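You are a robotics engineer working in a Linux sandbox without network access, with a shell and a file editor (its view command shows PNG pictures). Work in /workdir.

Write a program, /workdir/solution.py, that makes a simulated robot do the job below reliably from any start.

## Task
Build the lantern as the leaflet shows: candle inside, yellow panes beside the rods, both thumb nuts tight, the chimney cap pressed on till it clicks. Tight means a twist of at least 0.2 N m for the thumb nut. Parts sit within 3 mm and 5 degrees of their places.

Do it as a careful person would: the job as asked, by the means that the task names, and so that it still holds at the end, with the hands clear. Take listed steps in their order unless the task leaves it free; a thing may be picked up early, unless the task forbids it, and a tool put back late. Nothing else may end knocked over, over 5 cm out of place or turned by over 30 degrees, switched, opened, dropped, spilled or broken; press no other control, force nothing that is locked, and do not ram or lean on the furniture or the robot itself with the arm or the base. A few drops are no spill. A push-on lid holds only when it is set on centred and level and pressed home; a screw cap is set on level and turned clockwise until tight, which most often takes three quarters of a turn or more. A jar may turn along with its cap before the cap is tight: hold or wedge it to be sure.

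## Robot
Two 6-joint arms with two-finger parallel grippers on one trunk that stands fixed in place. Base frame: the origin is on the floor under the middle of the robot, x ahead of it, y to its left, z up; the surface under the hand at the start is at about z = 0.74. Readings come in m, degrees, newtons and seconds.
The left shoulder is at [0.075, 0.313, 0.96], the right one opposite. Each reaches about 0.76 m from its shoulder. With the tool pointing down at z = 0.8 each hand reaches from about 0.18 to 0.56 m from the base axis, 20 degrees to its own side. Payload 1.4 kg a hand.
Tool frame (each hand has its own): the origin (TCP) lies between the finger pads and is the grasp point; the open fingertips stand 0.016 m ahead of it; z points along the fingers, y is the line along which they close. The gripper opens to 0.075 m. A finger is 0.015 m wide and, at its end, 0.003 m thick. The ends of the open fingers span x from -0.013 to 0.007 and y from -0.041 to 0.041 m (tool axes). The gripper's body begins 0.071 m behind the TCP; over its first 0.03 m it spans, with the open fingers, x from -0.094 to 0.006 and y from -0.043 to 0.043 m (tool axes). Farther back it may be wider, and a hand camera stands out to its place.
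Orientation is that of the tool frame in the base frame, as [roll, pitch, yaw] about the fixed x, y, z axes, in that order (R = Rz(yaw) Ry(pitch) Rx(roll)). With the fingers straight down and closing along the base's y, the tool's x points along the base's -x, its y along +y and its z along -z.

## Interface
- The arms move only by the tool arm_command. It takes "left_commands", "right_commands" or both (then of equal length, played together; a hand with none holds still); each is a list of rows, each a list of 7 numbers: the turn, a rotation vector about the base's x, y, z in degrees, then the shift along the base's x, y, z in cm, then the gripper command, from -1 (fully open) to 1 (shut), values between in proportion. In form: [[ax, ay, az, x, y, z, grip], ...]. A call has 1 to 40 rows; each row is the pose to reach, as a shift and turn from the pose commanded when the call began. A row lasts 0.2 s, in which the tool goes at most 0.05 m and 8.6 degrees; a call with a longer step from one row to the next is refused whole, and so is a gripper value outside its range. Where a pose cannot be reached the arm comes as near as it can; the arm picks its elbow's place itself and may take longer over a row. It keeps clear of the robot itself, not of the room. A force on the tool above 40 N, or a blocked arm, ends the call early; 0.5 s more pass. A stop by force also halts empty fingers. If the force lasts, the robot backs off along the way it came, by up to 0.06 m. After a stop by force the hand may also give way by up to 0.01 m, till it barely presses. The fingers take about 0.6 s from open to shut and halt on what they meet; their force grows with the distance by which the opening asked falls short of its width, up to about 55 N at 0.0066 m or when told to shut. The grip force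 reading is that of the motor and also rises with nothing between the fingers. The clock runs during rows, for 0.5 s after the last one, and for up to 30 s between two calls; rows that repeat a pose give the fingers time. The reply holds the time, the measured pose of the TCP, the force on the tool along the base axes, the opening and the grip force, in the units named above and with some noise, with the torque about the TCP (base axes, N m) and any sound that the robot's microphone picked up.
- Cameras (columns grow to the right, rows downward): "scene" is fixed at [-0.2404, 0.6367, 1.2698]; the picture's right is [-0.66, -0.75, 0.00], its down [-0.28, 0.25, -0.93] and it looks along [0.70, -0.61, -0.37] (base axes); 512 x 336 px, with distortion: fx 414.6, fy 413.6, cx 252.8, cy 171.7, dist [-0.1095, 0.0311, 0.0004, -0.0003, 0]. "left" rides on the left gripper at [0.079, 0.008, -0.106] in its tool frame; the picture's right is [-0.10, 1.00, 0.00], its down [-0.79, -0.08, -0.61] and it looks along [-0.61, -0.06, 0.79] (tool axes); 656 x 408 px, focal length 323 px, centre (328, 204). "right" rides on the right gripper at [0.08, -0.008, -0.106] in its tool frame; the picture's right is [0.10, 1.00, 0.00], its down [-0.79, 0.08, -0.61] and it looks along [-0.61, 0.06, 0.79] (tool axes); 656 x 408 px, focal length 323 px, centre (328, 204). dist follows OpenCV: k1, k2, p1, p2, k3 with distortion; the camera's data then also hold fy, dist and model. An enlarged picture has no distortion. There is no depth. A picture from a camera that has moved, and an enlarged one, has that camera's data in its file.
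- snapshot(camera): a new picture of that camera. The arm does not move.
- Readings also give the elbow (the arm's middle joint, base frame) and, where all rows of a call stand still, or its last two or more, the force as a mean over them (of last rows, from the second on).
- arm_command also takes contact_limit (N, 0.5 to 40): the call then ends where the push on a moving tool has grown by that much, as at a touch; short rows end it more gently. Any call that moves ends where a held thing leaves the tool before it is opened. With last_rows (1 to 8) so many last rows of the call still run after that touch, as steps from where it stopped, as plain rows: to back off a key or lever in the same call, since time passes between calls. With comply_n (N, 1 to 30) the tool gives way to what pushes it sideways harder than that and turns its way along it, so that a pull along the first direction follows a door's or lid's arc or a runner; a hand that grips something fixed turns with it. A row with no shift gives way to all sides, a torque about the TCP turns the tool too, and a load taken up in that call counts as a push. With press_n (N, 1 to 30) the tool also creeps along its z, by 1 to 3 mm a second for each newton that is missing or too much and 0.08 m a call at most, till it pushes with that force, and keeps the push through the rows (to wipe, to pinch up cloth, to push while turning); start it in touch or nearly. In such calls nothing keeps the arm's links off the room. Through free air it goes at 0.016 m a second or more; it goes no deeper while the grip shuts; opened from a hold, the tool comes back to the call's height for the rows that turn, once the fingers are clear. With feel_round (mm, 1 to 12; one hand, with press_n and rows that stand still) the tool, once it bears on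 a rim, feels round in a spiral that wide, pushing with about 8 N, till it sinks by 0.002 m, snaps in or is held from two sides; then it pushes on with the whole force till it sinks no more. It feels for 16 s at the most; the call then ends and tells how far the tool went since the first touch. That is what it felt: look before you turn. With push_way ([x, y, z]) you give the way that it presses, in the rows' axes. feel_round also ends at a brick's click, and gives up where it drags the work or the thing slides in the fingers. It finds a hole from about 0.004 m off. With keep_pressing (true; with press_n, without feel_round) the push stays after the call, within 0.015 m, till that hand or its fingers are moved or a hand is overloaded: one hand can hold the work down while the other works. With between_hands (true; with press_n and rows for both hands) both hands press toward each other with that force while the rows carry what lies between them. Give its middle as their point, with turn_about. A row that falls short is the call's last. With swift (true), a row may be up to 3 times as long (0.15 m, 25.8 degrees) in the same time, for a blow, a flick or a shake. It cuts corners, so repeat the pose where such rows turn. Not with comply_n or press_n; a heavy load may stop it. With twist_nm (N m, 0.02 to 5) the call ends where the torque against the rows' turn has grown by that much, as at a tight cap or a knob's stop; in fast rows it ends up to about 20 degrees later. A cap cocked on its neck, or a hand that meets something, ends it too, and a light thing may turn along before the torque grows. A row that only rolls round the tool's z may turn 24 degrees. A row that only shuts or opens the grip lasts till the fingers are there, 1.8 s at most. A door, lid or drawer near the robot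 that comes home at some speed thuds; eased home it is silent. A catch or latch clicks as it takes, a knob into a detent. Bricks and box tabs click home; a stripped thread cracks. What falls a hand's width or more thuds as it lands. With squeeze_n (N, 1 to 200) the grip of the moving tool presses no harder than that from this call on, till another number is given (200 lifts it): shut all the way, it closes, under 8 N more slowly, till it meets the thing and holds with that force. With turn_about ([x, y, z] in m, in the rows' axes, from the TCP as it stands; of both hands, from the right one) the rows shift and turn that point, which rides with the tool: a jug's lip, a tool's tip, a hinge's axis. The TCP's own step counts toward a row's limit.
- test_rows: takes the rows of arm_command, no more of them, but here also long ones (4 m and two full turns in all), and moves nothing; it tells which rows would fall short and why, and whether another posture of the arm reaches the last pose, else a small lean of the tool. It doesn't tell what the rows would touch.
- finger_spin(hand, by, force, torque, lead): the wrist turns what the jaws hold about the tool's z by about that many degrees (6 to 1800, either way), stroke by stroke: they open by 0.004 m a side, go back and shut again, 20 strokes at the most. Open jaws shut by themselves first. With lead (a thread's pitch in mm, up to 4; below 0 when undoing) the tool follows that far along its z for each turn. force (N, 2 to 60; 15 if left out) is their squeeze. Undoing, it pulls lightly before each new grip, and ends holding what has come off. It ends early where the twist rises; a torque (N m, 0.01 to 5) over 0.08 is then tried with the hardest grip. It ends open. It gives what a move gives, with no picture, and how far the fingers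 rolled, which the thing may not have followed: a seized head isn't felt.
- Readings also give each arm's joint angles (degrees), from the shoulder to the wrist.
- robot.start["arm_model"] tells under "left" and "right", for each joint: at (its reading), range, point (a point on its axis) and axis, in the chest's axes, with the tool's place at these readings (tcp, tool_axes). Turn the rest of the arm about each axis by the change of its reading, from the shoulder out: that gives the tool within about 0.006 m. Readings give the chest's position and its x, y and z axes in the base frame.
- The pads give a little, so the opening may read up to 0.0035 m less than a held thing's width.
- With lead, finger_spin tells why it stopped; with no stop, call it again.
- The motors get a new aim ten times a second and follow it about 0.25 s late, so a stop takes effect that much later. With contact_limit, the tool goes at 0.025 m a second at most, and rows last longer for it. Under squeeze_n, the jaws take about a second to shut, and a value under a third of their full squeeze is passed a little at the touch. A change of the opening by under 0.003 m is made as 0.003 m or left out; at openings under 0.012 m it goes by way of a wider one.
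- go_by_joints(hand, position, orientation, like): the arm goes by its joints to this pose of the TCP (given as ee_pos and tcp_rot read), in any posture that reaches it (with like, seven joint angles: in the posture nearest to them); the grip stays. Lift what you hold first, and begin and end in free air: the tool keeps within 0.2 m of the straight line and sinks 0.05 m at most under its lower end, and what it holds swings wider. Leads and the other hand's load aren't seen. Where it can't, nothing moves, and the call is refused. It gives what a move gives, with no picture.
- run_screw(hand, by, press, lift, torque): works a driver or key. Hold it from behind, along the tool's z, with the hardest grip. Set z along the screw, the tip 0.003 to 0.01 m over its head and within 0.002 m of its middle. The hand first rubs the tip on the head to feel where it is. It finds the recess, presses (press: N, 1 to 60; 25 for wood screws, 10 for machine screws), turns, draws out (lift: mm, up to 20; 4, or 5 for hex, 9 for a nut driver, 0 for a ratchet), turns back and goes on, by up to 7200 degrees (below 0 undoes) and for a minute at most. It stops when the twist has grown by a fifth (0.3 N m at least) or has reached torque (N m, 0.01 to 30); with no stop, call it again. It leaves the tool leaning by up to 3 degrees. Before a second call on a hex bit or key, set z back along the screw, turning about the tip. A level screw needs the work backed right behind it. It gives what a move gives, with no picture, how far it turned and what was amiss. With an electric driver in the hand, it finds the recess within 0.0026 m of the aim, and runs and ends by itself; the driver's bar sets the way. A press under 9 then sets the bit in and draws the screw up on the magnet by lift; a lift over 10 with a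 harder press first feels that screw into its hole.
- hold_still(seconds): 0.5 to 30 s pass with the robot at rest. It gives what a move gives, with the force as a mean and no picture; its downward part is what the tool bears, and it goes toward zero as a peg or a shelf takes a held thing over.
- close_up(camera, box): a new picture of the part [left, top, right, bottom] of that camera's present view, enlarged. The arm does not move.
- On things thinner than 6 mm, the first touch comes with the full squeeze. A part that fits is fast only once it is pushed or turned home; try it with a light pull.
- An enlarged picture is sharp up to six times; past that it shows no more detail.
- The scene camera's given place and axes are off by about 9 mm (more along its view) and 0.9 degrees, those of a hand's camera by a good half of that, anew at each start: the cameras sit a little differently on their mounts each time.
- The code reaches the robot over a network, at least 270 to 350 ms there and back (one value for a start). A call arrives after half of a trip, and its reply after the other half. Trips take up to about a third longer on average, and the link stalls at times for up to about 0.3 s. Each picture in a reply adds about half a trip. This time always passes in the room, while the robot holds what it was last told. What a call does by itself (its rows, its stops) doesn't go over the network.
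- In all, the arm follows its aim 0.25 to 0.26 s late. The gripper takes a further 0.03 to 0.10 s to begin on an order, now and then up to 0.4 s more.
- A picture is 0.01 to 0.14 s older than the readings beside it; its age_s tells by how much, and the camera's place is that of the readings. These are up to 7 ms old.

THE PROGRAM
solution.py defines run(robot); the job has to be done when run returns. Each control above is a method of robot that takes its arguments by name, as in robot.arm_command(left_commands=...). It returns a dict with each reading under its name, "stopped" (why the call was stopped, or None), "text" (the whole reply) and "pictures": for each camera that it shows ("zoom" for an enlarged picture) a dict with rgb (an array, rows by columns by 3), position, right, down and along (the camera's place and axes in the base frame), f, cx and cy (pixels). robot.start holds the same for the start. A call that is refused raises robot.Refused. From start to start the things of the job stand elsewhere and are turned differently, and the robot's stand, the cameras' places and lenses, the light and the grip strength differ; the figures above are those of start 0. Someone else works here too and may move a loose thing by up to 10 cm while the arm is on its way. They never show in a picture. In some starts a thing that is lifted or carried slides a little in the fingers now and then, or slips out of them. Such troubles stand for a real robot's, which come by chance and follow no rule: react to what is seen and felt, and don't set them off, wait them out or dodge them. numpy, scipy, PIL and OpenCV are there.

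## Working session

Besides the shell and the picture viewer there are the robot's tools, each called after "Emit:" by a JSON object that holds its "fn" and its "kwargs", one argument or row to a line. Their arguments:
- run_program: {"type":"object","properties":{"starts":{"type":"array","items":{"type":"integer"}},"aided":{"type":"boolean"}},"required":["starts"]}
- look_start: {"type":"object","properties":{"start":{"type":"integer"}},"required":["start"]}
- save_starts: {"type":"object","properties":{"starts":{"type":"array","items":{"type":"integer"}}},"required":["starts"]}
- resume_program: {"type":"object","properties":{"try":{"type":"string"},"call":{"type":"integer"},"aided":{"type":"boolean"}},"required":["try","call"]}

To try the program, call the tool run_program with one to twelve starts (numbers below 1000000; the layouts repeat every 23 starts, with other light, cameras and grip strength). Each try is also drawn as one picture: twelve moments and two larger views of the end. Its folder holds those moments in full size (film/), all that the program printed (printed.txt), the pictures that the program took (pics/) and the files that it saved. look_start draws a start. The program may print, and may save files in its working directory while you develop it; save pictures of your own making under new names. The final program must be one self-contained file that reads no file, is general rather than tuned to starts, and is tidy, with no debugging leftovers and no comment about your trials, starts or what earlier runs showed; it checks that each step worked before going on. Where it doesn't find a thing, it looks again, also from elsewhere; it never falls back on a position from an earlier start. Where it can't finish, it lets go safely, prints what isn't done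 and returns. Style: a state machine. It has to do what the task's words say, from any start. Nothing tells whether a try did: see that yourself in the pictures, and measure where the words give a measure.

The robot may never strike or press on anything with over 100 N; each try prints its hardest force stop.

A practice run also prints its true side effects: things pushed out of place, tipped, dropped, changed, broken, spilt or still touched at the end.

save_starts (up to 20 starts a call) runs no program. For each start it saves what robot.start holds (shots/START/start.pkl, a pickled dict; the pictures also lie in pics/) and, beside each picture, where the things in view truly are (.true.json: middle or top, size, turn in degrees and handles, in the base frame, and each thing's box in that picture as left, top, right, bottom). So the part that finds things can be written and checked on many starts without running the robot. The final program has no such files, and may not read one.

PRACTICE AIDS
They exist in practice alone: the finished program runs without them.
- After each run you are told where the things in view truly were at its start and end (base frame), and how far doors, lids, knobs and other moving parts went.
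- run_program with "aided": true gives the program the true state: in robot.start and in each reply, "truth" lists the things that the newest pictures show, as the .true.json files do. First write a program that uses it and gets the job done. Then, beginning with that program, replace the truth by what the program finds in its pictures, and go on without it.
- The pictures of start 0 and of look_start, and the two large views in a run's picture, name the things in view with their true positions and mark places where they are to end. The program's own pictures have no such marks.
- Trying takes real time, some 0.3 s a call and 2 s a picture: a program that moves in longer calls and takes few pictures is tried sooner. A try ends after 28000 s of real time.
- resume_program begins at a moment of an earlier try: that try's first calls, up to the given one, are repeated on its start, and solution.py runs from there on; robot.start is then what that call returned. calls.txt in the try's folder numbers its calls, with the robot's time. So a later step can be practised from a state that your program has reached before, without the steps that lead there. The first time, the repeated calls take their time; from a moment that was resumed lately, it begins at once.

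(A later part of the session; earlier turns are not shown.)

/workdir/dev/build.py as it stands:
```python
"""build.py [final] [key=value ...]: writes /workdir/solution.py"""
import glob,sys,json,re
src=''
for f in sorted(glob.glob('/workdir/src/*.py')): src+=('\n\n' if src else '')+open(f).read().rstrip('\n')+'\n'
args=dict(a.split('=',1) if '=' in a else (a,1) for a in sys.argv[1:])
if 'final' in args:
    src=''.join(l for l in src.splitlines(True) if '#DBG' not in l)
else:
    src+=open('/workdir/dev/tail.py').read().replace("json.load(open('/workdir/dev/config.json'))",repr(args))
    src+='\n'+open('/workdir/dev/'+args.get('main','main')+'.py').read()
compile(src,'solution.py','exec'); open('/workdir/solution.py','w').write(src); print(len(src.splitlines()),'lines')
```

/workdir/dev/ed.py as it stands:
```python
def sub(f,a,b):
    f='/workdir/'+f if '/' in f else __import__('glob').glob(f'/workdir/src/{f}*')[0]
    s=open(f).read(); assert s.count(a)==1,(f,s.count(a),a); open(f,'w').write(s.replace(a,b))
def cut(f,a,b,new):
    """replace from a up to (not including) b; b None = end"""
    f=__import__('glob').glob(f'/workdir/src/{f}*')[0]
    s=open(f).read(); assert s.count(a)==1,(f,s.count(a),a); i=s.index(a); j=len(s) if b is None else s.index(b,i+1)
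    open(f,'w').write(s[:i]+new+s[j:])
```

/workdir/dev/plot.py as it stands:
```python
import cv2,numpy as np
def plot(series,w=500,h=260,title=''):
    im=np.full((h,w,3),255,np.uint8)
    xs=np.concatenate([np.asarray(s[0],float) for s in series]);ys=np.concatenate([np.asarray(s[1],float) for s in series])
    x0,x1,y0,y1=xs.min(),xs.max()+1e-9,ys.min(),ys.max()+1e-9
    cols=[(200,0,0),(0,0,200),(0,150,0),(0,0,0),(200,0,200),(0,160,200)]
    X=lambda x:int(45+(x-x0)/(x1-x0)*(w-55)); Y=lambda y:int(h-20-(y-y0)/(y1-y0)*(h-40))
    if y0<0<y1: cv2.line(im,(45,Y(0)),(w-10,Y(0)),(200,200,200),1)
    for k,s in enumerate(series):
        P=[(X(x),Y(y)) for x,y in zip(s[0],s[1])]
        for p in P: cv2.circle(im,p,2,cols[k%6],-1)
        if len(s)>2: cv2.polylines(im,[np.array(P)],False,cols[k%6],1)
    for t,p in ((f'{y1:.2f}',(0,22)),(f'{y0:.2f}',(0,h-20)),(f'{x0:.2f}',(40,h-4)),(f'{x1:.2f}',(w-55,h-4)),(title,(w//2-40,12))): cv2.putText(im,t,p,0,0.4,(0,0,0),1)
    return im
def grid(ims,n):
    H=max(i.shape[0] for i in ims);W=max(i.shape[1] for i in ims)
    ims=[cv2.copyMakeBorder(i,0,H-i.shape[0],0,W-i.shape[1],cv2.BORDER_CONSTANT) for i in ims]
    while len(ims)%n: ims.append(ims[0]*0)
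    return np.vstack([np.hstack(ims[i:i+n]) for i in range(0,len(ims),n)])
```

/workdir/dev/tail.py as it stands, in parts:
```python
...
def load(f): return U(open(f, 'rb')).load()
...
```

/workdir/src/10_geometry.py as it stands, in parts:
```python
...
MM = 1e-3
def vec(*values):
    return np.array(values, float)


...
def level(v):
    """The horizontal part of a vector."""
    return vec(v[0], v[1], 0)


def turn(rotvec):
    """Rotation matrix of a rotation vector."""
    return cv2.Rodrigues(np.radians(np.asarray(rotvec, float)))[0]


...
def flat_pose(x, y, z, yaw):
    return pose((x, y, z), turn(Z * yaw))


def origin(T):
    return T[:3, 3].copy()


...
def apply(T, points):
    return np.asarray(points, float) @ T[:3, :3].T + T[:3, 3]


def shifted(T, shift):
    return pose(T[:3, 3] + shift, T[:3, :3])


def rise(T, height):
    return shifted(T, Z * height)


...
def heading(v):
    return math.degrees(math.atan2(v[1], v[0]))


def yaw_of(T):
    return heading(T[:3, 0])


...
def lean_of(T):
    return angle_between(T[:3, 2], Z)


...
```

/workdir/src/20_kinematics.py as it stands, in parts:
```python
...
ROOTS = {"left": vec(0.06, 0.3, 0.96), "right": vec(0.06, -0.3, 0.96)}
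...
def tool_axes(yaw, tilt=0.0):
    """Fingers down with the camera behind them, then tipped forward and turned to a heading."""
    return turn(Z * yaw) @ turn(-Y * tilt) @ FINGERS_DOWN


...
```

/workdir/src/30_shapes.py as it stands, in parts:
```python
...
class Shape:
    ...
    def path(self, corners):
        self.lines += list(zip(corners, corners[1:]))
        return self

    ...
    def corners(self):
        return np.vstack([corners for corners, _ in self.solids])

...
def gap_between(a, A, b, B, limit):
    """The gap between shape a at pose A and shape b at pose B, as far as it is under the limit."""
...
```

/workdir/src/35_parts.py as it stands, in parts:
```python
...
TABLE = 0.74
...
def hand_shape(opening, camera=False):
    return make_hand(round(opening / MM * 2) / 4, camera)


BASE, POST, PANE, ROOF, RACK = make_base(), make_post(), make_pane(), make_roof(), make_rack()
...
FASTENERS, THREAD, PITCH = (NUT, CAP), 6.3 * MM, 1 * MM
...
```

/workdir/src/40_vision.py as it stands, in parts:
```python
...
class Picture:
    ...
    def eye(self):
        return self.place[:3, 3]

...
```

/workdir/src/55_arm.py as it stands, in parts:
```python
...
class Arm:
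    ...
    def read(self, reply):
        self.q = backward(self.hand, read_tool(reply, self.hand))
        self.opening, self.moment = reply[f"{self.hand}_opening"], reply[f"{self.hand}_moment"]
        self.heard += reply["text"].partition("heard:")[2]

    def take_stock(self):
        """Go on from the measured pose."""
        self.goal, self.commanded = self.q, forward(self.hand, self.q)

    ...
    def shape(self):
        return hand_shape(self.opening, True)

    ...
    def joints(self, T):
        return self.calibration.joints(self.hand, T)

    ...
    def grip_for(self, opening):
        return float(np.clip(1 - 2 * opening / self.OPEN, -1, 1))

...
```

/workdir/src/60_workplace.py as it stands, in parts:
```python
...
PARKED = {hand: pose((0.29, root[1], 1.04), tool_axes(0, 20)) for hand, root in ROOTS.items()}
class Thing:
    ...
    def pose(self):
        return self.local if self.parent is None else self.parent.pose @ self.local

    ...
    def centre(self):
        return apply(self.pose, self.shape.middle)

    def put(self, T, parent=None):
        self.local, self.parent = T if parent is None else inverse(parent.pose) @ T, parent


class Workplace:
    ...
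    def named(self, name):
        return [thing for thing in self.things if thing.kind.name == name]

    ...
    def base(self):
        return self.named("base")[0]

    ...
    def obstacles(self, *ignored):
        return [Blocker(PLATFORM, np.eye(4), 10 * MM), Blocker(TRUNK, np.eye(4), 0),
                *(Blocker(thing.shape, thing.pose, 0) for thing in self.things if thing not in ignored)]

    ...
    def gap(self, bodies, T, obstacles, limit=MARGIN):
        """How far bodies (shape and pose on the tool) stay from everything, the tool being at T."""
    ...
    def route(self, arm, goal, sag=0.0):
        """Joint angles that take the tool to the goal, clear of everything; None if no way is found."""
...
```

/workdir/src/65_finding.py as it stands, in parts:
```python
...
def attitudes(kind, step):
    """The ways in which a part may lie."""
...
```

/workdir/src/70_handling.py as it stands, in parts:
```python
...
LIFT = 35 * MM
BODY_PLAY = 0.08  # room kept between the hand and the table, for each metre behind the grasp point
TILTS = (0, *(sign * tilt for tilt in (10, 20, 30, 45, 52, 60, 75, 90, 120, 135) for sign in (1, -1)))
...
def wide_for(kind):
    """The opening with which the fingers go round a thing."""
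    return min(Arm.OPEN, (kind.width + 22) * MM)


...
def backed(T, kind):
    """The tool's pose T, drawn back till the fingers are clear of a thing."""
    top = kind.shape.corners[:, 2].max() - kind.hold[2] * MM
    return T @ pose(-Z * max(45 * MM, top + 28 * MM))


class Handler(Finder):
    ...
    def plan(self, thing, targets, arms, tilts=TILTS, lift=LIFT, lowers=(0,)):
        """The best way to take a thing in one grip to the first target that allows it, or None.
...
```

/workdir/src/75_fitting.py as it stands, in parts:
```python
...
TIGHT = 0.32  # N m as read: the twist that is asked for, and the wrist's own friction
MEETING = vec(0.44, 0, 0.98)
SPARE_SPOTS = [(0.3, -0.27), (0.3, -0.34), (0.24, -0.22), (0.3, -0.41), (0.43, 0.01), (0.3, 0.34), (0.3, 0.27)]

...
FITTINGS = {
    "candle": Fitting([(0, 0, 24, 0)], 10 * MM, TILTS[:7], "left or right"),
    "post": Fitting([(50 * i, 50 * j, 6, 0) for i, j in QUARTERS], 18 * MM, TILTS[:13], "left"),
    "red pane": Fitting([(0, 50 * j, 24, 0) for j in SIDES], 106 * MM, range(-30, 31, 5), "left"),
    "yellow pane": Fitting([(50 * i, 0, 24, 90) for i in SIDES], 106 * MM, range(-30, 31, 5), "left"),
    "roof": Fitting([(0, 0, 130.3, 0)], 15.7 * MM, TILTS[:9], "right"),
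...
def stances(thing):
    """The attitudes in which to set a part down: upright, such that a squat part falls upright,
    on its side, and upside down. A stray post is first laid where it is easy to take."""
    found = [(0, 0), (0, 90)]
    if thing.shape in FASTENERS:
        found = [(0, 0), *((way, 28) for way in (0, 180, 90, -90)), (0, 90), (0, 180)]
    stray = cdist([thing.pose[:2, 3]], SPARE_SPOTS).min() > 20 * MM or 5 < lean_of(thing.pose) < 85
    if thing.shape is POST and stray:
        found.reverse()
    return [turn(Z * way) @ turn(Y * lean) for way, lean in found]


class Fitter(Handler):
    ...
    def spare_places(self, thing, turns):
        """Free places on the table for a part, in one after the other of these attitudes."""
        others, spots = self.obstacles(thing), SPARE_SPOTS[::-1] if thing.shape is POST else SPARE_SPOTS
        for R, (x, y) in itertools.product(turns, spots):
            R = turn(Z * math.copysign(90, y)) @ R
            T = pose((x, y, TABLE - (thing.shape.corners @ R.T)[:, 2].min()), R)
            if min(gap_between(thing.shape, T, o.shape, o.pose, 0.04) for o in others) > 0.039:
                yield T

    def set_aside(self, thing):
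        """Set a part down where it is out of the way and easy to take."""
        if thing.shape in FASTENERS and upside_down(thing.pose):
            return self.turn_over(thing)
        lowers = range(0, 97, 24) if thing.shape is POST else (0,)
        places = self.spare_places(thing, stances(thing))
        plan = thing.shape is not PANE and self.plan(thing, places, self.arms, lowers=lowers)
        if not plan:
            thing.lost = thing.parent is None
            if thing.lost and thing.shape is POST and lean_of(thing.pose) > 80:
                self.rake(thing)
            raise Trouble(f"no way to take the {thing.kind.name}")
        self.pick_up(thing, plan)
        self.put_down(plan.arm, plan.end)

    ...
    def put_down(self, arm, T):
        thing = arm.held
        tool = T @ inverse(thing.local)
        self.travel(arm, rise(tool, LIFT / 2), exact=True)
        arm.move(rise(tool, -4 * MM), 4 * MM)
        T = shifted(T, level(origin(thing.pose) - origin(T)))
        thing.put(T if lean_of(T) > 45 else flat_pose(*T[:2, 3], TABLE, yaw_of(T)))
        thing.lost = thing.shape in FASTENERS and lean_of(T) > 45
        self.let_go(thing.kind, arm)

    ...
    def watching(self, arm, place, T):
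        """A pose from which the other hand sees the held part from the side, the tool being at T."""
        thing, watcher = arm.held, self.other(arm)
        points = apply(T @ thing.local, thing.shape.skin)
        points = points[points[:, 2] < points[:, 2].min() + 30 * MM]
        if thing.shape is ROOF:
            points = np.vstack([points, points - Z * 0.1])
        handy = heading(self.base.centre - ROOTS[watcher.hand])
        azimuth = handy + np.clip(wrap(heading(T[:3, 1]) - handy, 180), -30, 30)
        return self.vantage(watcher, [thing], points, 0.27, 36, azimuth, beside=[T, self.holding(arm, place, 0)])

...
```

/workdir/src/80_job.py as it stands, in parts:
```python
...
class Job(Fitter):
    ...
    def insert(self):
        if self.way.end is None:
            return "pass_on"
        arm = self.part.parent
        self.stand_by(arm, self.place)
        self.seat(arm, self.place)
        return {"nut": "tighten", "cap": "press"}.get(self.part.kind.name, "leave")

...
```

```bash
cd /workdir && cat src/60_workplace.py
```

```text
# ---------------------------------------------------------------- the workplace

# Ways to look at something: heading, steepness, distance, and the camera's roll and pan.
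VIEWS = np.array(list(itertools.product(
    range(-120, 121, 15), range(22, 90, 8), (0.8, 1, 1.2, 1.45, 1.75), range(-70, 71, 35), (-22, 0, 22))))
PARKED = {hand: pose((0.29, root[1], 1.04), tool_axes(0, 20)) for hand, root in ROOTS.items()}


class Thing:
    """A part or a fixture; it rides on its parent, which may be another thing or an arm."""

    def __init__(self, kind, T, parent=None):
        self.kind, self.shape = kind, kind.shape
        self.parent, self.local, self.slot = parent, T, None
        self.fitted = self.lost = False
        self.fast = self.shape not in FASTENERS

    @property
    def pose(self):
        return self.local if self.parent is None else self.parent.pose @ self.local

    @property
    def centre(self):
        return apply(self.pose, self.shape.middle)

    def put(self, T, parent=None):
        self.local, self.parent = T if parent is None else inverse(parent.pose) @ T, parent


class Workplace:
    """The two arms and the things that are known to be around them; plans moves between them."""

    MARGIN, LIMBS_APART = 22 * MM, 140 * MM
    CLEAR_SIGHT = 20.0

    def __init__(self, robot):
        self.robot = robot
        self.calibration = Calibration({
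            hand: inverse(read_tool(robot.start, hand)) @ read_camera(robot.start["pictures"][hand])
            for hand in ROOTS})
        self.left, self.right = self.arms = [Arm(robot, hand, self.calibration) for hand in ROOTS]
        self.things, self.setbacks, self.chance = [], 0, np.random.default_rng(0)

    def other(self, arm):
        return self.right if arm is self.left else self.left

    def named(self, name):
        return [thing for thing in self.things if thing.kind.name == name]

    @property
    def base(self):
        return self.named("base")[0]

    @property
    def rack(self):
        return self.named("rack")[0]

    def group(self, thing):
        """A thing with all that rides on it."""
        return [other for other in self.things if thing in (other, other.parent)]

    def whole(self, thing):
        """What a thing stands in, or else the thing itself."""
        return thing.parent if thing.parent in self.things else thing

    def obstacles(self, *ignored):
        return [Blocker(PLATFORM, np.eye(4), 10 * MM), Blocker(TRUNK, np.eye(4), 0),
                *(Blocker(thing.shape, thing.pose, 0) for thing in self.things if thing not in ignored)]

    def other_hand(self, arm):
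        other = self.other(arm)
        return Blocker(other.shape, other.pose, 30 * MM)

    def gap(self, bodies, T, obstacles, limit=MARGIN):
        """How far bodies (shape and pose on the tool) stay from everything, the tool being at T."""
        gap = limit
        for shape, local in bodies:
            place = T @ local
            gap = min(gap, apply(place, shape.corners)[:, 2].min() - TABLE)
            for other in obstacles:
                reach = max(gap, 1 * MM) + other.margin
                gap = min(gap, gap_between(shape, place, other.shape, other.pose, reach) - other.margin)
        return gap

    def elbow_room(self, arm, q, beside):
        """How far an arm at the angles q stays from itself, and from the other arm at the angles beside."""
        apart = cdist(limbs(arm.hand, q), limbs(self.other(arm).hand, beside)).min() - self.LIMBS_APART
        return min(apart, fold_room(arm.hand, q))

    @staticmethod
    def bodies(arm, sag=0.0):
        """The hand and what it holds, the latter also as it would hang after sliding down by sag."""
        held = [(arm.held.shape, arm.held.local @ pose(-Z * drop)) for drop in {0, sag}] if arm.held else []
        return [(arm.shape, np.eye(4)), *held]

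    def route(self, arm, goal, sag=0.0):
        """Joint angles that take the tool to the goal, clear of everything; None if no way is found."""
        bodies, obstacles = self.bodies(arm, sag), [*self.obstacles(arm.held), self.other_hand(arm)]
        first, last, ends = arm.goal, arm.joints(goal), [arm.aimed, goal]

        def clearance(q, T):
            return min(self.gap(bodies, T, obstacles), self.elbow_room(arm, q, self.other(arm).q))

        end_gaps = [clearance(q, T) - 3 * MM for q, T in zip((first, last), ends)]
        if end_gaps[1] < -3 * MM:
            return None
        lowest = min(T[2, 3] for T in ends) - 5 * MM

        def free(q):
            T = self.calibration.tool(arm.hand, q)
            needed = min(self.MARGIN, *(gap + 0.15 * length(origin(T) - origin(end))
                                        for gap, end in zip(end_gaps, ends)))
            return T[2, 3] > lowest and T[0, 3] < 0.72 and clearance(q, T) > needed - 0.1 * MM

        stops = [arm.joints(rise(T, height)) for T in ends for height in (0.02, 0.04, 0.07, 0.1, 0.15)]
        stops += [first + share * (last - first) + self.chance.normal((0, -0.5, -0.3, 0, 0, 0)) * size
                  for share, size in itertools.product((0, 0.5, 1), np.geomspace(4, 30, 40))]
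        return shortest_way(np.vstack([first, last, np.clip(stops, JOINT_LOW + 2, JOINT_HIGH - 2)]), free)

    def travel(self, arm, T, exact=False, ask_way=True, sag=0.0):
        if not exact and near(arm.aimed, T, 5 * MM, 2):
            return
        path = self.route(arm, T, sag)
        if path is None and ask_way:
            self.park(self.other(arm))
            path = self.route(arm, T, sag)
        if path is None:
            raise Trouble(f"no free way for the {arm.hand} arm")
        if exact:
            arm.settle(path)
        else:
            arm.play(path)

    def park(self, arm):
        self.travel(arm, PARKED[arm.hand], ask_way=False)

    def vantage(self, arm, subject, points, distance, elevation, azimuth=None, tried=(), beside=None):
        """A pose of the tool from which its camera shows the points, unlike the views tried and
        clear of the other hand, parked or at the poses beside. After setbacks the choice varies."""
        target, mount = points.mean(0), self.calibration.mount(arm.hand)
        if azimuth is None:
            azimuth = heading(target - ROOTS[arm.hand])
        turned_by, steep, stretch, roll, pan = VIEWS.T
        sights = np.array([toward(*angles) for angles in zip(azimuth + turned_by, -steep)])
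        costs = np.square([turned_by / 35, (steep - elevation) / 16, np.log(stretch) / 0.3, roll / 45, pan / 16]).sum(0)
        costs += sum(8 * np.exp((sights @ old - 1) / 0.06) for old in tried)
        costs += self.chance.random(len(VIEWS)) * min(2 * self.setbacks, 6)
        other = self.other(arm)
        beside = beside or [PARKED[other.hand]]
        bodies, postures = self.bodies(arm), [other.joints(T) for T in beside]
        obstacles = [*self.obstacles(arm.held), *(Blocker(other.shape, T, 15 * MM) for T in beside)]
        blockers = [*self.blockers(arm, subject)[1:], *(Blocker(other.shape, T, 0) for T in beside[:1])]
        foreground = np.array([(target[0] - 0.07, target[1], TABLE)])
        best, least = None, math.inf
        for k in np.argsort(costs):
            if costs[k] >= least:
                break
            sight, eye = sights[k], target - sights[k] * distance * stretch[k]
            R = turn(sight * roll[k]) @ tool_axes(heading(sight), 90 - steep[k] - self.CLEAR_SIGHT)
            R = R @ turn(mount[:3, 1] * pan[k])
            T = pose(eye - R @ origin(mount), R)
            q = arm.joints(T)
            room = min([0.03, *(self.elbow_room(arm, q, posture) for posture in postures)]) if joint_room(q) > 5 else 0
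            if room > 0.015:
                room = self.gap(bodies, T, obstacles, room)
            if room > 0.015:
                cost = (costs[k] + 300 * (0.03 - room) + 12 * hidden(eye, points, blockers).mean()
                        + 6 * PLATFORM.hides(eye, foreground, 0)[0])
                if cost < least:
                    best, least = T, cost
                    self.view_cost = cost, VIEWS[k]  #DBG
        if best is None:
            raise Trouble(f"no place for the {arm.hand} arm to look from")
        return best

    def blockers(self, arm, subject):
        """What may hide the subject's things from an arm's camera."""
        other = self.other(arm)
        return [Blocker(other.shape, other.pose, 6 * MM), Blocker(PLATFORM, np.eye(4), 8 * MM),
                *(Blocker(thing.shape, thing.pose, 1 * MM) for thing in self.things
                  if thing not in subject and thing.shape is not BOARD)]

    def look(self, arm, points=None, most=4.0):
        """A picture from the arm's camera, enlarged as far as the points stay in it."""
        if points is None:
            data = self.robot.snapshot(camera=arm.hand)["pictures"][arm.hand]
        else:
            box = zoom_box(arm.lens, arm.camera, points, most)
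            data = self.robot.close_up(camera=arm.hand, box=box)["pictures"]["zoom"]
        picture = Picture(data, arm.camera)
        picture.mask_out(hand_shape(arm.opening), arm.pose, picture.f / 60)
        picture.tag = (arm.hand, self.robot.calls, arm.q)  #DBG
        return picture


def shortest_way(stops, free):
    """The shortest way from the first of these joint angles to the second, by way of any others."""
    strides = (stops[:, None] - stops) / JOINT_STRIDE
    costs, counts = np.linalg.norm(strides, axis=2) + 1, np.abs(strides).max(2).astype(int) + 1

    @lru_cache(maxsize=None)
    def passable(a, b):
        steps = np.linspace(stops[a], stops[b], 2 * counts[a, b] + 1)[1:-1]
        return all(free(steps[k]) for k in np.argsort((np.arange(len(steps)) * 0.618 + 0.5) % 1))

    for stop in range(2, len(stops)):
        if not passable(0, 1) and not free(stops[stop]):
            costs[stop] = costs[:, stop] = np.inf
    for _ in range(500):
        onward, legs = dijkstra(costs, indices=1, return_predecessors=True)[1], []
        if onward[0] < 0:
            break
        while not legs or legs[-1][1] != 1:
            start = legs[-1][1] if legs else 0
            legs.append((start, onward[start]))
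        blocked = next((leg for leg in legs if not passable(*leg)), None)
        if blocked is None:
            return [q for a, b in legs for q in np.linspace(stops[a], stops[b], counts[a, b] + 1)][1:]
        costs[blocked] = costs[blocked[::-1]] = np.inf
    return None


def zoom_box(lens, place, points, most):
    size, seen = lens.size, apply(inverse(place), points)
    pixels = seen[:, :2] / np.maximum(seen[:, 2:], 0.02) * lens.f + lens.centre
    low, high = np.clip(pixels.min(0) - 14, 0, size), np.clip(pixels.max(0) + 14, 0, size)
    half = size / 2 * np.clip(((high - low) / size).max(), 1 / most, 0.98)
    middle = np.clip((low + high) / 2, half, size - half)
    return [float(v) for v in (*(middle - half), *(middle + half))]
```

```bash
cd /workdir && grep -n "def find_fixture" -A48 src/65_finding.py | cut -c1-170; grep -a "===== fetch" runs/061_start330/trace.txt; ls runs | grep "^06[01]"
```

```text
157:    def find_fixture(self, first, kind, shape, stale=None):
158-        """The pose of a large thing; stale is that thing, if it was known to be somewhere else."""
159-        best, share = None, 0.66
160-        for arm, picture in self.lookouts(first):
161-            picture.blockers = self.blockers(arm, self.group(stale) if stale else ())
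162-            fit = self.find_large(arm, picture, kind, shape)
163-            if fit and fit.share > share:
164-                spot = picture.at_height(picture.pixels(origin(fit.pose)), TABLE)
165-                best, share = fit.pose if shape is ROOF else flat_pose(*spot, yaw_of(fit.pose)), fit.share
166-            if share > 0.75:
167-                break
168-        if best is None:
169-            raise Trouble(f"the {kind.name} is nowhere to be seen")
170-        return best
171-
172-    def seen_at(self, kind, T):
173-        """Where two views show a part that is thought to be near the pose T; None if they don't."""
174-        shape, spot = kind.shape, apply(T, kind.shape.middle)
175-        arm = self.nearest_arm(spot)
176-        pictures = self.views(arm, spot, shape.radius + 15 * MM, [])
177-        doubt = self.doubt(arm, T, 0, 0) + (IN_GROOVES[0] if shape is PANE else spread(4 * MM, 2))
178-        starts = [locate(picture, shape, T, doubt, 0.8).pose for picture in pictures]
179-        fit = fit_edges(pictures, shape, T, doubt, starts, (6, 4, 3))
180-        coloured = max(picture.coloured(shape, fit.pose, kind.colours, picture.clear > 0) for picture in pictures)
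181-        note(f"seen_at {kind.name}", pictures, shape, fit, step_between(T, fit.pose), coloured)  #DBG
182-        there = length(level(origin(fit.pose) - origin(T))) < 12 * MM
183-        if there and fit.share > 0.72 and fit.count > 25 and coloured > 0.2:
184-            return wick_up(pictures, fit.pose) if shape is CANDLE else fit.pose
185-        return None
186-
187-    def nearest_arm(self, spot):
188-        return min(self.arms, key=lambda arm: length(spot - ROOTS[arm.hand]) + bool(arm.held))
189-
190-    def views(self, arm, spot, radius, tried, elevations=(54, 36)):
191-        """Pictures of a spot and so much round it, each from a side that has not been tried."""
192-        points = spot + radius * np.vstack([np.eye(3), -np.eye(3)]) * (0.4, 0.4, 0.1) + Z * 5 * MM
193-        pictures = []
194-        for elevation in elevations:
195-            self.travel(arm, self.vantage(arm, (), points, max(0.24, 3 * radius), elevation, tried=tried))
196-            picture = self.look(arm, spot + 2.5 * (points - spot), 3.5)
197-            picture.blockers = self.blockers(arm, ())
198-            pictures.append(picture)
199-            tried.append(unit(spot - picture.eye))
200-        return pictures
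201-
202-    def candidates(self, picture, kinds):
203-        """Where small parts of these kinds may be, likeliest first."""
204-        found = []
205-        for kind in kinds:
79 t175/198/24 ===== fetch candle
99 t214/246/26 ===== fetch post
120 t260/305/30 ===== fetch post
146 t313/380/35 ===== fetch post
185 t392/483/39 ===== fetch post
211 t443/555/44 ===== fetch red pane
232 t494/625/46 ===== fetch red pane
254 t547/694/49 ===== fetch yellow pane
275 t601/766/56 ===== fetch yellow pane
310 t677/863/59 ===== fetch roof
332 t725/926/64 ===== fetch nut
453 t1003/1303/73 ===== fetch nut
569 t1264/1771/84 ===== fetch cap
060_start319
060_start320
060_start321
060_start322
060_start323
060_start324
060_start325
060_start326
060_start327
060_start328
061_start329
061_start330
061_start331
061_start332
061_start333
061_start334
```

```bash
cd /workdir && cat > dev/cov1.py <<'E'
from base import *
name=sys.argv[1]; ck={'roof':310,'nut':332,'cap':569,'candle':79}[name]
j=load(f'/workdir/runs/061_start330/ck/{ck}.pkl')
for a in j.arms: a.q=a.goal=a.joints(PARKED[a.hand])
th=j.part; f=FITTINGS[name]; arms=[a for a in j.arms if a.hand in f.hands]; board=j.named('board')[0]
print('board',origin(board.pose).round(3),[(t.kind.name,t.centre.round(3)) for t in j.things if t.parent is None])
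if len(sys.argv)>2 and sys.argv[2]=='shift':
    d=-0.31-board.pose[1,3]
    for t in j.things:
        if t.parent is None and t.shape is not RACK: t.put(shifted(t.pose,Y*d))
yb=board.pose[1,3]
XS={'roof':(0.66,0.69,0.72,0.75,0.78),'candle':(0.56,0.6,0.64,0.68),'nut':(0.53,0.57,0.61),'cap':(0.54,0.58,0.62)}[name]
YS={'roof':(-0.2,-0.1,0,0.1),'candle':(0.05,0.15,0.25),'nut':(-0.15,-0.05,0.05,0.15),'cap':(-0.25,-0.15,-0.05)}[name]
AT={'roof':[(0,0),(45,0),(90,0),(135,0)],'candle':[(0,0),(0,90),(45,90),(90,90),(180,90)],'nut':[(0,0),(0,90),(90,90),(0,180)],'cap':[(0,0),(0,90),(90,90),(180,90),(0,180)]}[name]
if name!='roof': j.things=[t for t in j.things if t.shape is not ROOF or t.fitted]
class Got(Exception): pass
def pick(thing,plan,lift=LIFT): raise Got(plan)
j.pick_up=pick
for x in XS:
    row=[]
    for dy in YS:
        s=''
        for yaw,lean in AT:
            R=turn(Z*yaw)@turn(Y*lean); z=TABLE+(0.01 if x<0.67 and abs(dy)<0.11 else 0)
            mid=R@th.shape.middle
            th.put(pose((x-mid[0],yb+dy-mid[1],z-(th.shape.corners@R.T)[:,2].min()),R))
            p=j.plan(th,[j.base.pose@j.place],arms,f.tilts,f.entry+LIFT/2); c='D'
            if not p:
                try: j.set_aside(th)
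                except Got as g: p,c=g.args[0],'s'
                except Trouble: c='-'
            if p:
                p.arm.opening=wide_for(th.kind)
                if not j.route(p.arm,backed(th.pose@p.grip,th.kind)): c='r'
            s+=c
        row.append(s)
    print(x,row,flush=True)
E
cd dev && (timeout 570 python3 cov1.py roof shift > ../tmp/c1.txt 2>&1 &  timeout 570 python3 cov1.py candle shift > ../tmp/c2.txt 2>&1; wait); cat ../tmp/c1.txt ../tmp/c2.txt
```

```text
board [ 0.56  -0.314  0.74 ] [('rack', array([0.517, 0.215, 0.757])), ('roof', array([ 0.605, -0.331,  0.781])), ('board', array([ 0.56 , -0.314,  0.745])), ('nut', array([ 0.425, -0.278,  0.746])), ('cap', array([ 0.525, -0.458,  0.75 ])), ('nut', array([ 0.488, -0.338,  0.756]))]
0.66 ['DDDD', 'DDDD', 'DDDD', 'DDDD']
0.69 ['ss-s', 'DDDD', 'DDDD', 'DDDD']
0.72 ['----', 'ss-s', 'DDDs', 'ss-s']
0.75 ['----', '----', '----', '----']
0.78 ['----', '----', '----', '----']
board [ 0.56  -0.314  0.74 ] [('rack', array([0.518, 0.214, 0.757])), ('roof', array([ 0.605, -0.331,  0.781])), ('board', array([ 0.56 , -0.314,  0.745])), ('nut', array([ 0.425, -0.278,  0.746])), ('cap', array([ 0.525, -0.458,  0.75 ])), ('nut', array([ 0.488, -0.338,  0.756])), ('candle', array([ 0.486, -0.231,  0.78 ]))]
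0.56 ['Dssss', 'Dssss', 'Dssss']
0.6 ['Dssss', 'Dssss', 'Dssss']
0.64 ['Dss-s', 'Dss-s', 'sss-s']
0.68 ['ss--s', 'sss-s', 'sss-s']
```

```bash
cd /workdir/dev && (timeout 570 python3 cov1.py nut shift > ../tmp/c1.txt 2>&1 &  timeout 570 python3 cov1.py cap shift > ../tmp/c2.txt 2>&1; wait); cat ../tmp/c1.txt ../tmp/c2.txt | cut -c1-200; cd ..; grep -ah "is not where it was" runs/0[4-9]*/trace.txt runs/0[6-9]*/printed.txt | sed 's/.*fetch:* //' | sort | uniq -c
```

```text
board [ 0.56  -0.314  0.74 ] [('rack', array([0.517, 0.215, 0.757])), ('board', array([ 0.56 , -0.314,  0.745])), ('nut', array([ 0.425, -0.278,  0.746])), ('cap', array([ 0.525, -0.458,  0.75 ])), ('
0.53 ['Dsss', 'Dsss', 'Dsss', 'Dsss']
0.57 ['ssss', 'Dsss', 'Dsss', 'Dsss']
0.61 ['ssss', 'ssss', 'ssss', 'ssss']
board [ 0.56  -0.314  0.74 ] [('rack', array([0.517, 0.215, 0.757])), ('board', array([ 0.56 , -0.314,  0.745])), ('cap', array([ 0.525, -0.458,  0.75 ]))]
0.54 ['Dssss', 'Dssss', 'Dssss']
0.58 ['sssss', 'Dssss', 'Dssss']
0.62 ['ssss-', 'sssss', 'sssss']
      1 139 t327 TROUBLE the cap is not where it was
      1 164 t397 TROUBLE regrip the candle is not where it was
      1 228 t555 TROUBLE regrip the post is not where it was
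      1 235 t511 TROUBLE insert the base is not where it was
      1 59 t131 TROUBLE draw_base the candle is not where it was
      1 draw_base: the base is not where it was
      1 insert: the base is not where it was
      2 the candle is not where it was
     14 the nut is not where it was
      8 the post is not where it was
      1 the roof is not where it was
     13 the yellow pane is not where it was
```

```bash
cd /workdir && cp -r src old/src_070 && python3 - <<'E'
import sys
sys.path.insert(0,'/workdir/dev')
from ed import *
sub('75','''    if thing.shape in FASTENERS:
        found = [(0, 0), *((way, 28) for way in (0, 180, 90, -90)), (0, 90), (0, 180)]
''','''    if thing.shape is ROOF:
        found = [(yaw_of(thing.pose) - 90 + way, 0) for way in (0, 30, -30)]
    if thing.shape in FASTENERS:
        found = [(0, 0), *((way, 28) for way in (0, 180, 90, -90)), (0, 90), (0, 180)]
''')
sub('75','''        """Free places on the table for a part, in one after the other of these attitudes."""
        others, spots = self.obstacles(thing), SPARE_SPOTS[::-1] if thing.shape is POST else SPARE_SPOTS
        for R, (x, y) in itertools.product(turns, spots):
            R = turn(Z * math.copysign(90, y)) @ R
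            T = pose((x, y, TABLE - (thing.shape.corners @ R.T)[:, 2].min()), R)
            if min(gap_between(thing.shape, T, o.shape, o.pose, 0.04) for o in others) > 0.039:
                yield T
''','''        """Free places for a part, in one after the other of these attitudes: on the table near
        the robot or, for the roof, on the board."""
        spots = [vec(x, y, TABLE) for x, y in SPARE_SPOTS[::-1 if thing.shape is POST else 1]]
        others, room = self.obstacles(thing), 39 * MM
        if thing.shape is ROOF:
            board = self.named("board")[0]
            spots = [origin(board.pose) + vec(x, y, 10) * MM for x in (50, 80) for y in (0, -50, 50)] + spots
            others, room = self.obstacles(thing, board), 25 * MM
        for R, (x, y, z) in itertools.product(turns, spots):
            R = turn(Z * math.copysign(90, y)) @ R
            T = pose((x, y, z - (thing.shape.corners @ R.T)[:, 2].min()), R)
            if min(gap_between(thing.shape, T, o.shape, o.pose, 0.04) for o in others) > room:
                yield T
''')
sub('75','''        T = shifted(T, level(origin(thing.pose) - origin(T)))
        thing.put(T if lean_of(T) > 45 else flat_pose(*T[:2, 3], TABLE, yaw_of(T)))
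''','''        T = shifted(T, level(origin(thing.pose) - origin(T)))
        ground = apply(T, thing.shape.corners)[:, 2].min() if thing.shape is ROOF else TABLE
        thing.put(T if lean_of(T) > 45 else flat_pose(*T[:2, 3], ground, yaw_of(T)))
''')
sub('60','''        lowest = min(T[2, 3] for T in ends) - 5 * MM
''','''        lowest = min(T[2, 3] for T in ends) - 5 * MM
        farthest = max(0.72, *(T[0, 3] + 10 * MM for T in ends))
''')
sub('60','T[0, 3] < 0.72 and','T[0, 3] < farthest and')
E
cd dev; timeout 570 python3 cov1.py roof shift | cut -c1-200
```

```text
board [ 0.56  -0.314  0.74 ] [('rack', array([0.517, 0.215, 0.757])), ('roof', array([ 0.605, -0.331,  0.781])), ('board', array([ 0.56 , -0.314,  0.745])), ('nut', array([ 0.425, -0.278,  0.746])), (
0.66 ['DDDD', 'DDDD', 'DDDD', 'DDDD']
0.69 ['ssss', 'DDDD', 'DDDD', 'DDDD']
0.72 ['----', 'ssss', 'DDDs', 'ssss']
0.75 ['----', '----', '----', '----']
0.78 ['----', '----', '----', '----']
```

```bash
cd /workdir/dev && cat > cov2.py <<'E'
from base import *
j=load('/workdir/runs/061_start330/ck/310.pkl')
for a in j.arms: a.q=a.goal=a.joints(PARKED[a.hand])
th=j.part; arm=j.right; k=th.kind; hand=hand_shape(wide_for(k),True)
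for x,y in ((0.745,-0.351),(0.78,-0.36),(0.72,-0.51)):
  th.put(flat_pose(x,y,TABLE,85)); h=heading(th.centre-ROOTS['right'])
  print(x,y)
  for tilt in (45,52,56,60,65,70,75,90):
   for flip in (0,1):
    R=tool_axes(h,tilt)@turn(Z*180*flip); T=pose(origin(th.pose)+Z*0.041-R[:,2]*0.008,R)
    play=BODY_PLAY*np.maximum(-hand.corners[:,2],0)
    print('  ',tilt,flip,'room',[round(arm.room(P)) for P in (T,backed(T,k),rise(T,LIFT))],'table gap',round(((apply(T,hand.corners)[:,2]-play).min()-TABLE)*1e3),'gap',round(j.gap([(hand,np.eye(4))],T,j.obstacles(),0.012)*1e3,1),arm.joints(T).round())
E
python3 cov2.py
```

```text
0.745 -0.351
   45 0 room [-16, 11, -16] table gap 31 gap 6.5 [-4. 87. 14. 37. -2. -5.]
   45 1 room [-58, -58, -58] table gap 20 gap 7.0 [ -4.  71.  61.   5.  -2. 175.]
   52 0 room [3, 32, 0] table gap 17 gap 7.0 [-4. 80. 33. 18. -2. -5.]
   52 1 room [-58, -58, -58] table gap 6 gap 1.1 [ -4.  72.  68.  -9.  -2. 175.]
   56 0 room [15, 40, 15] table gap 6 gap 4.8 [-4. 75. 45.  6. -2. -5.]
   56 1 room [-58, -58, -58] table gap -2 gap -4.9 [ -4.  73.  70. -16.  -2. 175.]
   60 0 room [24, 46, 24] table gap -6 gap -4.8 [-4. 73. 54. -4. -2. -5.]
   60 1 room [-58, -58, -58] table gap -10 gap -4.9 [ -4.  74.  72. -23.  -2. 175.]
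   65 0 room [31, 46, 32] table gap -20 gap -10.9 [ -4.  71.  61. -15.  -2.  -5.]
   65 1 room [-58, -58, -58] table gap -19 gap -14.2 [ -4.  76.  73. -31.  -2. 175.]
   70 0 room [34, 45, 38] table gap -34 gap -24.6 [ -4.  71.  66. -25.  -2.  -5.]
   70 1 room [-58, -58, -58] table gap -29 gap -23.3 [ -4.  80.  72. -39.  -2. 175.]
   75 0 room [33, 43, 38] table gap -47 gap -37.8 [ -4.  72.  70. -34.  -2.  -5.]
   75 1 room [-58, -58, -58] table gap -37 gap -31.9 [ -4.  83.  70. -45.  -2. 175.]
   90 0 room [26, 16, 30] table gap -83 gap -73.5 [ -4.  79.  72. -59.  -2.  -5.]
   90 1 room [-68, -68, -68] table gap -62 gap -54.0 [  -4.   98.   54.  -59.   -2. -185.]
0.78 -0.36
   45 0 room [-16, -16, -16] table gap 31 gap 6.7 [-4. 88. 14. 37. -2. -5.]
   45 1 room [-58, -58, -58] table gap 20 gap 7.1 [ -4.  84.  34.  19.  -2. 175.]
   52 0 room [-16, 5, -16] table gap 17 gap 7.2 [-4. 89. 14. 28. -2. -5.]
   52 1 room [-58, -58, -58] table gap 6 gap 1.1 [ -4.  81.  47.   3.  -2. 175.]
   56 0 room [-16, 19, -16] table gap 6 gap 4.8 [-4. 91. 14. 22. -2. -5.]
   56 1 room [-58, -58, -58] table gap -2 gap -4.9 [ -4.  81.  51.  -5.  -2. 175.]
   60 0 room [-16, 28, -16] table gap -6 gap -4.8 [-4. 92. 14. 17. -2. -5.]
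   60 1 room [-58, -58, -58] table gap -10 gap -10.2 [ -4.  82.  53. -13.  -2. 175.]
   65 0 room [4, 36, 5] table gap -20 gap -10.9 [-4. 84. 34. -1. -2. -5.]
   65 1 room [-58, -58, -58] table gap -19 gap -16.7 [ -4.  84.  54. -21.  -2. 175.]
   70 0 room [14, 39, 16] table gap -34 gap -24.6 [ -4.  82.  44. -13.  -2.  -5.]
   70 1 room [-58, -58, -58] table gap -29 gap -23.3 [ -4.  87.  54. -28.  -2. 175.]
   75 0 room [20, 37, 23] table gap -47 gap -37.8 [ -4.  81.  50. -23.  -2.  -5.]
   75 1 room [-58, -58, -58] table gap -37 gap -31.9 [ -4.  91.  51. -34.  -2. 175.]
   90 0 room [18, 25, 25] table gap -83 gap -73.5 [ -4.  87.  54. -48.  -2.  -5.]
   90 1 room [-68, -68, -68] table gap -62 gap -54.0 [  -4.  116.   14.  -37.   -2. -185.]
0.72 -0.51
   45 0 room [-16, 5, -16] table gap 31 gap 4.7 [-17.  87.  14.  37.  -2.  -5.]
   45 1 room [-58, -58, -58] table gap 20 gap 5.9 [-17.  73.  58.   7.  -2. 175.]
   52 0 room [-6, 29, -12] table gap 17 gap 5.5 [-17.  84.  24.  22.  -2.  -5.]
   52 1 room [-58, -58, -58] table gap 6 gap 1.3 [-17.  73.  65.  -7.  -2. 175.]
   56 0 room [11, 37, 10] table gap 6 gap 6.1 [-17.  77.  41.   8.  -2.  -5.]
   56 1 room [-68, -58, -68] table gap -2 gap -0.7 [ -17.   74.   68.  -15.   -2. -185.]
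   60 0 room [20, 44, 20] table gap -6 gap 3.3 [-17.  74.  50.  -2.  -2.  -5.]
   60 1 room [-68, -68, -68] table gap -10 gap -4.8 [ -17.   75.   70.  -22.   -2. -185.]
   65 0 room [28, 45, 29] table gap -20 gap -10.9 [-17.  73.  58. -13.  -2.  -5.]
   65 1 room [-68, -68, -68] table gap -19 gap -14.2 [ -17.   77.   70.  -30.   -2. -185.]
   70 0 room [33, 44, 35] table gap -34 gap -24.6 [-17.  72.  64. -24.  -2.  -5.]
   70 1 room [-68, -68, -68] table gap -29 gap -23.3 [ -17.   80.   70.  -37.   -2. -185.]
   75 0 room [32, 42, 37] table gap -47 gap -37.8 [-17.  73.  67. -33.  -2.  -5.]
   75 1 room [-68, -68, -68] table gap -37 gap -31.9 [ -17.   84.   67.  -44.   -2. -185.]
   90 0 room [25, 18, 31] table gap -83 gap -73.5 [-17.  80.  70. -57.  -2.  -5.]
   90 1 room [-68, -68, -68] table gap -62 gap -54.0 [ -17.   99.   51.  -58.   -2. -185.]
```

```bash
cd /workdir && python3 - <<'E'
import sys
sys.path.insert(0,'/workdir/dev')
from ed import *
sub('75','''        places = self.spare_places(thing, stances(thing))
        plan = thing.shape is not PANE and self.plan(thing, places, self.arms, lowers=lowers)
''','''        tilts = (*TILTS, FLATTEST) if thing.shape is ROOF else TILTS
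        places = self.spare_places(thing, stances(thing))
        plan = thing.shape is not PANE and self.plan(thing, places, self.arms, tilts, lowers=lowers)
''')
sub('75','''MEETING = vec(0.44, 0, 0.98)
''','''FLATTEST = 56  # the tilt at which the camera just clears the table while the fingers take the roof
MEETING = vec(0.44, 0, 0.98)
''')
E
cd dev; sed -i "s/'roof':(0.66,0.69,0.72,0.75,0.78)/'roof':(0.69,0.72,0.74,0.755,0.77)/" cov1.py; timeout 570 python3 cov1.py roof shift | cut -c1-200; cd ..; python3 dev/build.py until=fetch:nut
```

```text
board [ 0.56  -0.314  0.74 ] [('rack', array([0.517, 0.215, 0.757])), ('roof', array([ 0.605, -0.331,  0.781])), ('board', array([ 0.56 , -0.314,  0.745])), ('nut', array([ 0.425, -0.278,  0.746])), (
0.69 ['ssss', 'DDDD', 'DDDD', 'DDDD']
0.72 ['ssss', 'ssss', 'DDDs', 'ssss']
0.74 ['----', 'ssss', 'ssss', 'ssss']
0.755 ['----', '----', 'ssss', 'ssss']
0.77 ['----', '----', '----', '----']
2852 lines
```

Emit:
{"fn": "run_program", "kwargs": {
  "starts": [360,359],
  "aided": true
}}

```text
start 360: the program ran to its end; ended at 745 s after 331 calls; force stops 0; side effects: none; picture: runs/071_start360/film.png
truly, at the start (base frame, m): lantern base middle [0.464, -0.023, 0.813], turned -104.0 degrees; grooved post middle [0.611, 0.168, 0.812], turned -90.0 degrees; grooved post middle [0.565, 0.168, 0.812], turned -90.0 degrees; grooved post middle [0.519, 0.168, 0.812], turned -90.0 degrees; grooved post middle [0.473, 0.167, 0.812], turned -90.0 degrees; red glass pane middle [0.608, 0.274, 0.802], turned -90.0 degrees; red glass pane middle [0.562, 0.274, 0.802], turned -90.0 degrees; yellow glass pane middle [0.519, 0.274, 0.802], turned -90.0 degrees; yellow glass pane middle [0.473, 0.273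, 0.802], turned -90.0 degrees; pillar candle middle [0.511, -0.202, 0.78], turned 81.0 degrees; lantern roof middle [0.681, -0.366, 0.78], turned 81.0 degrees; thumb nut middle [0.388, -0.315, 0.747], turned -56.0 degrees; thumb nut middle [0.485, -0.337, 0.757], turned 90.0 degrees; chimney cap middle [0.397, -0.438, 0.752], turned -64.0 degrees; teal t-shirt middle [0.503, 0.489, 0.772], its own corners (two of the hem, then the upper outer ends) [[0.424, 0.485, 0.741], [0.496, 0.493, 0.741], [0.552, 0.391, 0.741], [0.448, 0.566, 0.741]], the middle of its top edge [0.587, 0.467, 0.745], 20% lying open; square parts board middle [0.56, -0.31, 0.745], turned -90.0 degrees
truly, at the end (base frame, m): lantern base middle [0.293, -0.014, 0.813], turned -106.0 degrees; grooved post middle [0.258, 0.048, 0.808], turned -106.0 degrees; grooved post middle [0.231, -0.049, 0.808], turned 164.0 degrees; grooved post middle [0.355, 0.021, 0.808], turned -106.0 degrees; grooved post middle [0.328, -0.075, 0.808], turned -106.0 degrees; red glass pane middle [0.245, 0.0, 0.816], turned -105.0 degrees; red glass pane middle [0.341, -0.028, 0.816], turned 75.0 degrees; yellow glass pane middle [0.306, 0.034, 0.816], turned 164.0 degrees; yellow glass pane middle [0.28, -0.062, 0.816], turned -16.0 degrees; pillar candle middle [0.293, -0.014, 0.794], turned 140.0 degrees; lantern roof middle [0.294, -0.015, 0.901], turned 74.0 degrees; thumb nut middle [0.388, -0.315, 0.747], turned -56.0 degrees; thumb nut middle [0.485, -0.337, 0.757], turned 90.0 degrees; chimney cap middle [0.397, -0.438, 0.752], turned -64.0 degrees; pane stand middle [0.544, 0.232, 0.757], turned -89.0 degrees

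start 359: the program ran to its end; ended at 814 s after 360 calls; force stops 0; side effects: none; picture: runs/071_start359/film.png
truly, at the start (base frame, m): lantern base middle [0.499, -0.075, 0.813], turned -99.0 degrees; grooved post middle [0.601, 0.148, 0.812], turned -83.0 degrees; grooved post middle [0.555, 0.143, 0.812], turned -83.0 degrees; grooved post middle [0.51, 0.137, 0.812], turned -83.0 degrees; grooved post middle [0.464, 0.132, 0.812], turned -83.0 degrees; red glass pane middle [0.587, 0.253, 0.802], turned -83.0 degrees; red glass pane middle [0.541, 0.248, 0.802], turned -83.0 degrees; yellow glass pane middle [0.499, 0.243, 0.802], turned -83.0 degrees; yellow glass pane middle [0.453, 0.237, 0.802], turned -83.0 degrees; pillar candle middle [0.38, -0.184, 0.77], turned 10.0 degrees; lantern roof middle [0.595, -0.31, 0.781], turned -90.0 degrees; thumb nut middle [0.432, -0.276, 0.747], turned -155.0 degrees; thumb nut middle [0.485, -0.337, 0.757], turned 90.0 degrees; chimney cap middle [0.392, -0.426, 0.752], turned -77.0 degrees; teal t-shirt middle [0.503, 0.489, 0.772], its own corners (two of the hem, then the upper outer ends) [[0.424, 0.485, 0.741], [0.496, 0.493, 0.741], [0.552, 0.391, 0.741], [0.448, 0.566, 0.741]], the middle of its top edge [0.587, 0.467, 0.745], 20% lying open; pane stand middle [0.525, 0.205, 0.757], turned -83.0 degrees
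truly, at the end (base frame, m): lantern base middle [0.275, -0.021, 0.813], turned -104.0 degrees; grooved post middle [0.238, 0.04, 0.808], turned -104.0 degrees; grooved post middle [0.214, -0.057, 0.808], turned 166.0 degrees; grooved post middle [0.335, 0.015, 0.808], turned -104.0 degrees; grooved post middle [0.311, -0.082, 0.808], turned -104.0 degrees; red glass pane middle [0.226, -0.009, 0.816], turned -104.0 degrees; red glass pane middle [0.323, -0.034, 0.816], turned -104.0 degrees; yellow glass pane middle [0.286, 0.028, 0.816], turned -14.0 degrees; yellow glass pane middle [0.263, -0.07, 0.816], turned -14.0 degrees; pillar candle middle [0.274, -0.021, 0.794], turned -10.0 degrees; lantern roof middle [0.275, -0.021, 0.901], turned -104.0 degrees; thumb nut middle [0.432, -0.276, 0.747], turned -155.0 degrees; thumb nut middle [0.485, -0.337, 0.757], turned 90.0 degrees; chimney cap middle [0.392, -0.426, 0.752], turned -77.0 degrees; pane stand middle [0.525, 0.205, 0.757], turned -83.0 degrees
```

```bash
cd /workdir; for s in 360 359; do echo == $s; grep -a -E "TROUBLE|===== (fetch|regrip)|END|Error" runs/071_start$s/trace.txt | cut -c1-200; done
```

```text
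== 360
71 t152/150/18 ===== fetch candle
91 t194/196/20 ===== fetch post
113 t239/258/23 ===== fetch post
134 t281/310/25 ===== fetch post
187 t410/474/35 ===== fetch post
209 t459/535/40 ===== fetch red pane
232 t519/626/43 ===== fetch red pane
254 t568/702/45 ===== fetch yellow pane
276 t619/779/48 ===== fetch yellow pane
309 t692/877/52 ===== fetch roof
331 t744/951/58 ===== fetch nut
331 t744 END
== 359
84 t190/199/21 ===== fetch candle
86 t198 TROUBLE fetch the candle is not where it was
110 t252/261/27 ===== fetch candle
130 t296/311/29 ===== fetch post
157 t353/381/32 ===== fetch post
183 t404/444/35 ===== fetch post
219 t490/557/42 ===== fetch post
241 t538/632/47 ===== fetch red pane
262 t587/706/50 ===== fetch red pane
283 t632/780/52 ===== fetch yellow pane
304 t682/856/55 ===== fetch yellow pane
339 t761/971/60 ===== fetch roof
360 t812/1048/69 ===== fetch nut
360 t812 END
```

```bash
cd /workdir && tail -3 runs/070_start360/calls.txt && cat > dev/reread.py <<'E'
for arm in job.arms:
    arm.read(robot.start); arm.take_stock(); arm.grip = arm.grip_for(arm.opening)
job.base.lost = job.named('roof')[0].lost = True
job.part = job.way = None
E
python3 dev/build.py ck=071_start360/ck/309 state=find setbacks=5 until=fetch:nut do=reread
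```

```text
323 704.5 s snapshot
324 711.4 s arm_command
325 714.3 s arm_command
2852 lines
```

Emit:
{"fn": "resume_program", "kwargs": {
  "try": "070_start360",
  "call": 325
}}

```text
start 360: the program ran to its end; ended at 814 s after 39 calls; force stops 0; side effects: none; picture: runs/072_start360/film.png
truly, at the start (base frame, m): lantern base middle [0.464, -0.023, 0.813], turned -104.0 degrees; grooved post middle [0.611, 0.168, 0.812], turned -90.0 degrees; grooved post middle [0.565, 0.168, 0.812], turned -90.0 degrees; grooved post middle [0.519, 0.168, 0.812], turned -90.0 degrees; grooved post middle [0.473, 0.167, 0.812], turned -90.0 degrees; red glass pane middle [0.608, 0.274, 0.802], turned -90.0 degrees; red glass pane middle [0.562, 0.274, 0.802], turned -90.0 degrees; yellow glass pane middle [0.519, 0.274, 0.802], turned -90.0 degrees; yellow glass pane middle [0.473, 0.273, 0.802], turned -90.0 degrees; pillar candle middle [0.511, -0.202, 0.78], turned 81.0 degrees; lantern roof middle [0.681, -0.366, 0.78], turned 81.0 degrees; thumb nut middle [0.388, -0.315, 0.747], turned -56.0 degrees; thumb nut middle [0.485, -0.337, 0.757], turned 90.0 degrees; chimney cap middle [0.397, -0.438, 0.752], turned -64.0 degrees; teal t-shirt middle [0.503, 0.489, 0.772], its own corners (two of the hem, then the upper outer ends) [[0.424, 0.485, 0.741], [0.496, 0.493, 0.741], [0.552, 0.391, 0.741], [0.448, 0.566, 0.741]], the middle of its top edge [0.587, 0.467, 0.745], 20% lying open; square parts board middle [0.56, -0.31, 0.745], turned -90.0 degrees
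truly, at the end (base frame, m): lantern base middle [0.291, -0.016, 0.813], turned -105.0 degrees; grooved post middle [0.23, -0.052, 0.808], turned 165.0 degrees; grooved post middle [0.352, 0.019, 0.808], turned -105.0 degrees; grooved post middle [0.326, -0.078, 0.808], turned -105.0 degrees; red glass pane middle [0.243, -0.004, 0.816], turned -105.0 degrees; red glass pane middle [0.339, -0.03, 0.816], turned 75.0 degrees; yellow glass pane middle [0.278, -0.065, 0.816], turned -15.0 degrees; lantern roof middle [0.29, -0.016, 0.901], turned 75.0 degrees; thumb nut middle [0.388, -0.315, 0.747], turned -56.0 degrees; thumb nut middle [0.485, -0.337, 0.757], turned 90.0 degrees; chimney cap middle [0.397, -0.438, 0.752], turned -64.0 degrees; pane stand middle [0.544, 0.231, 0.757], turned -89.0 degrees
```

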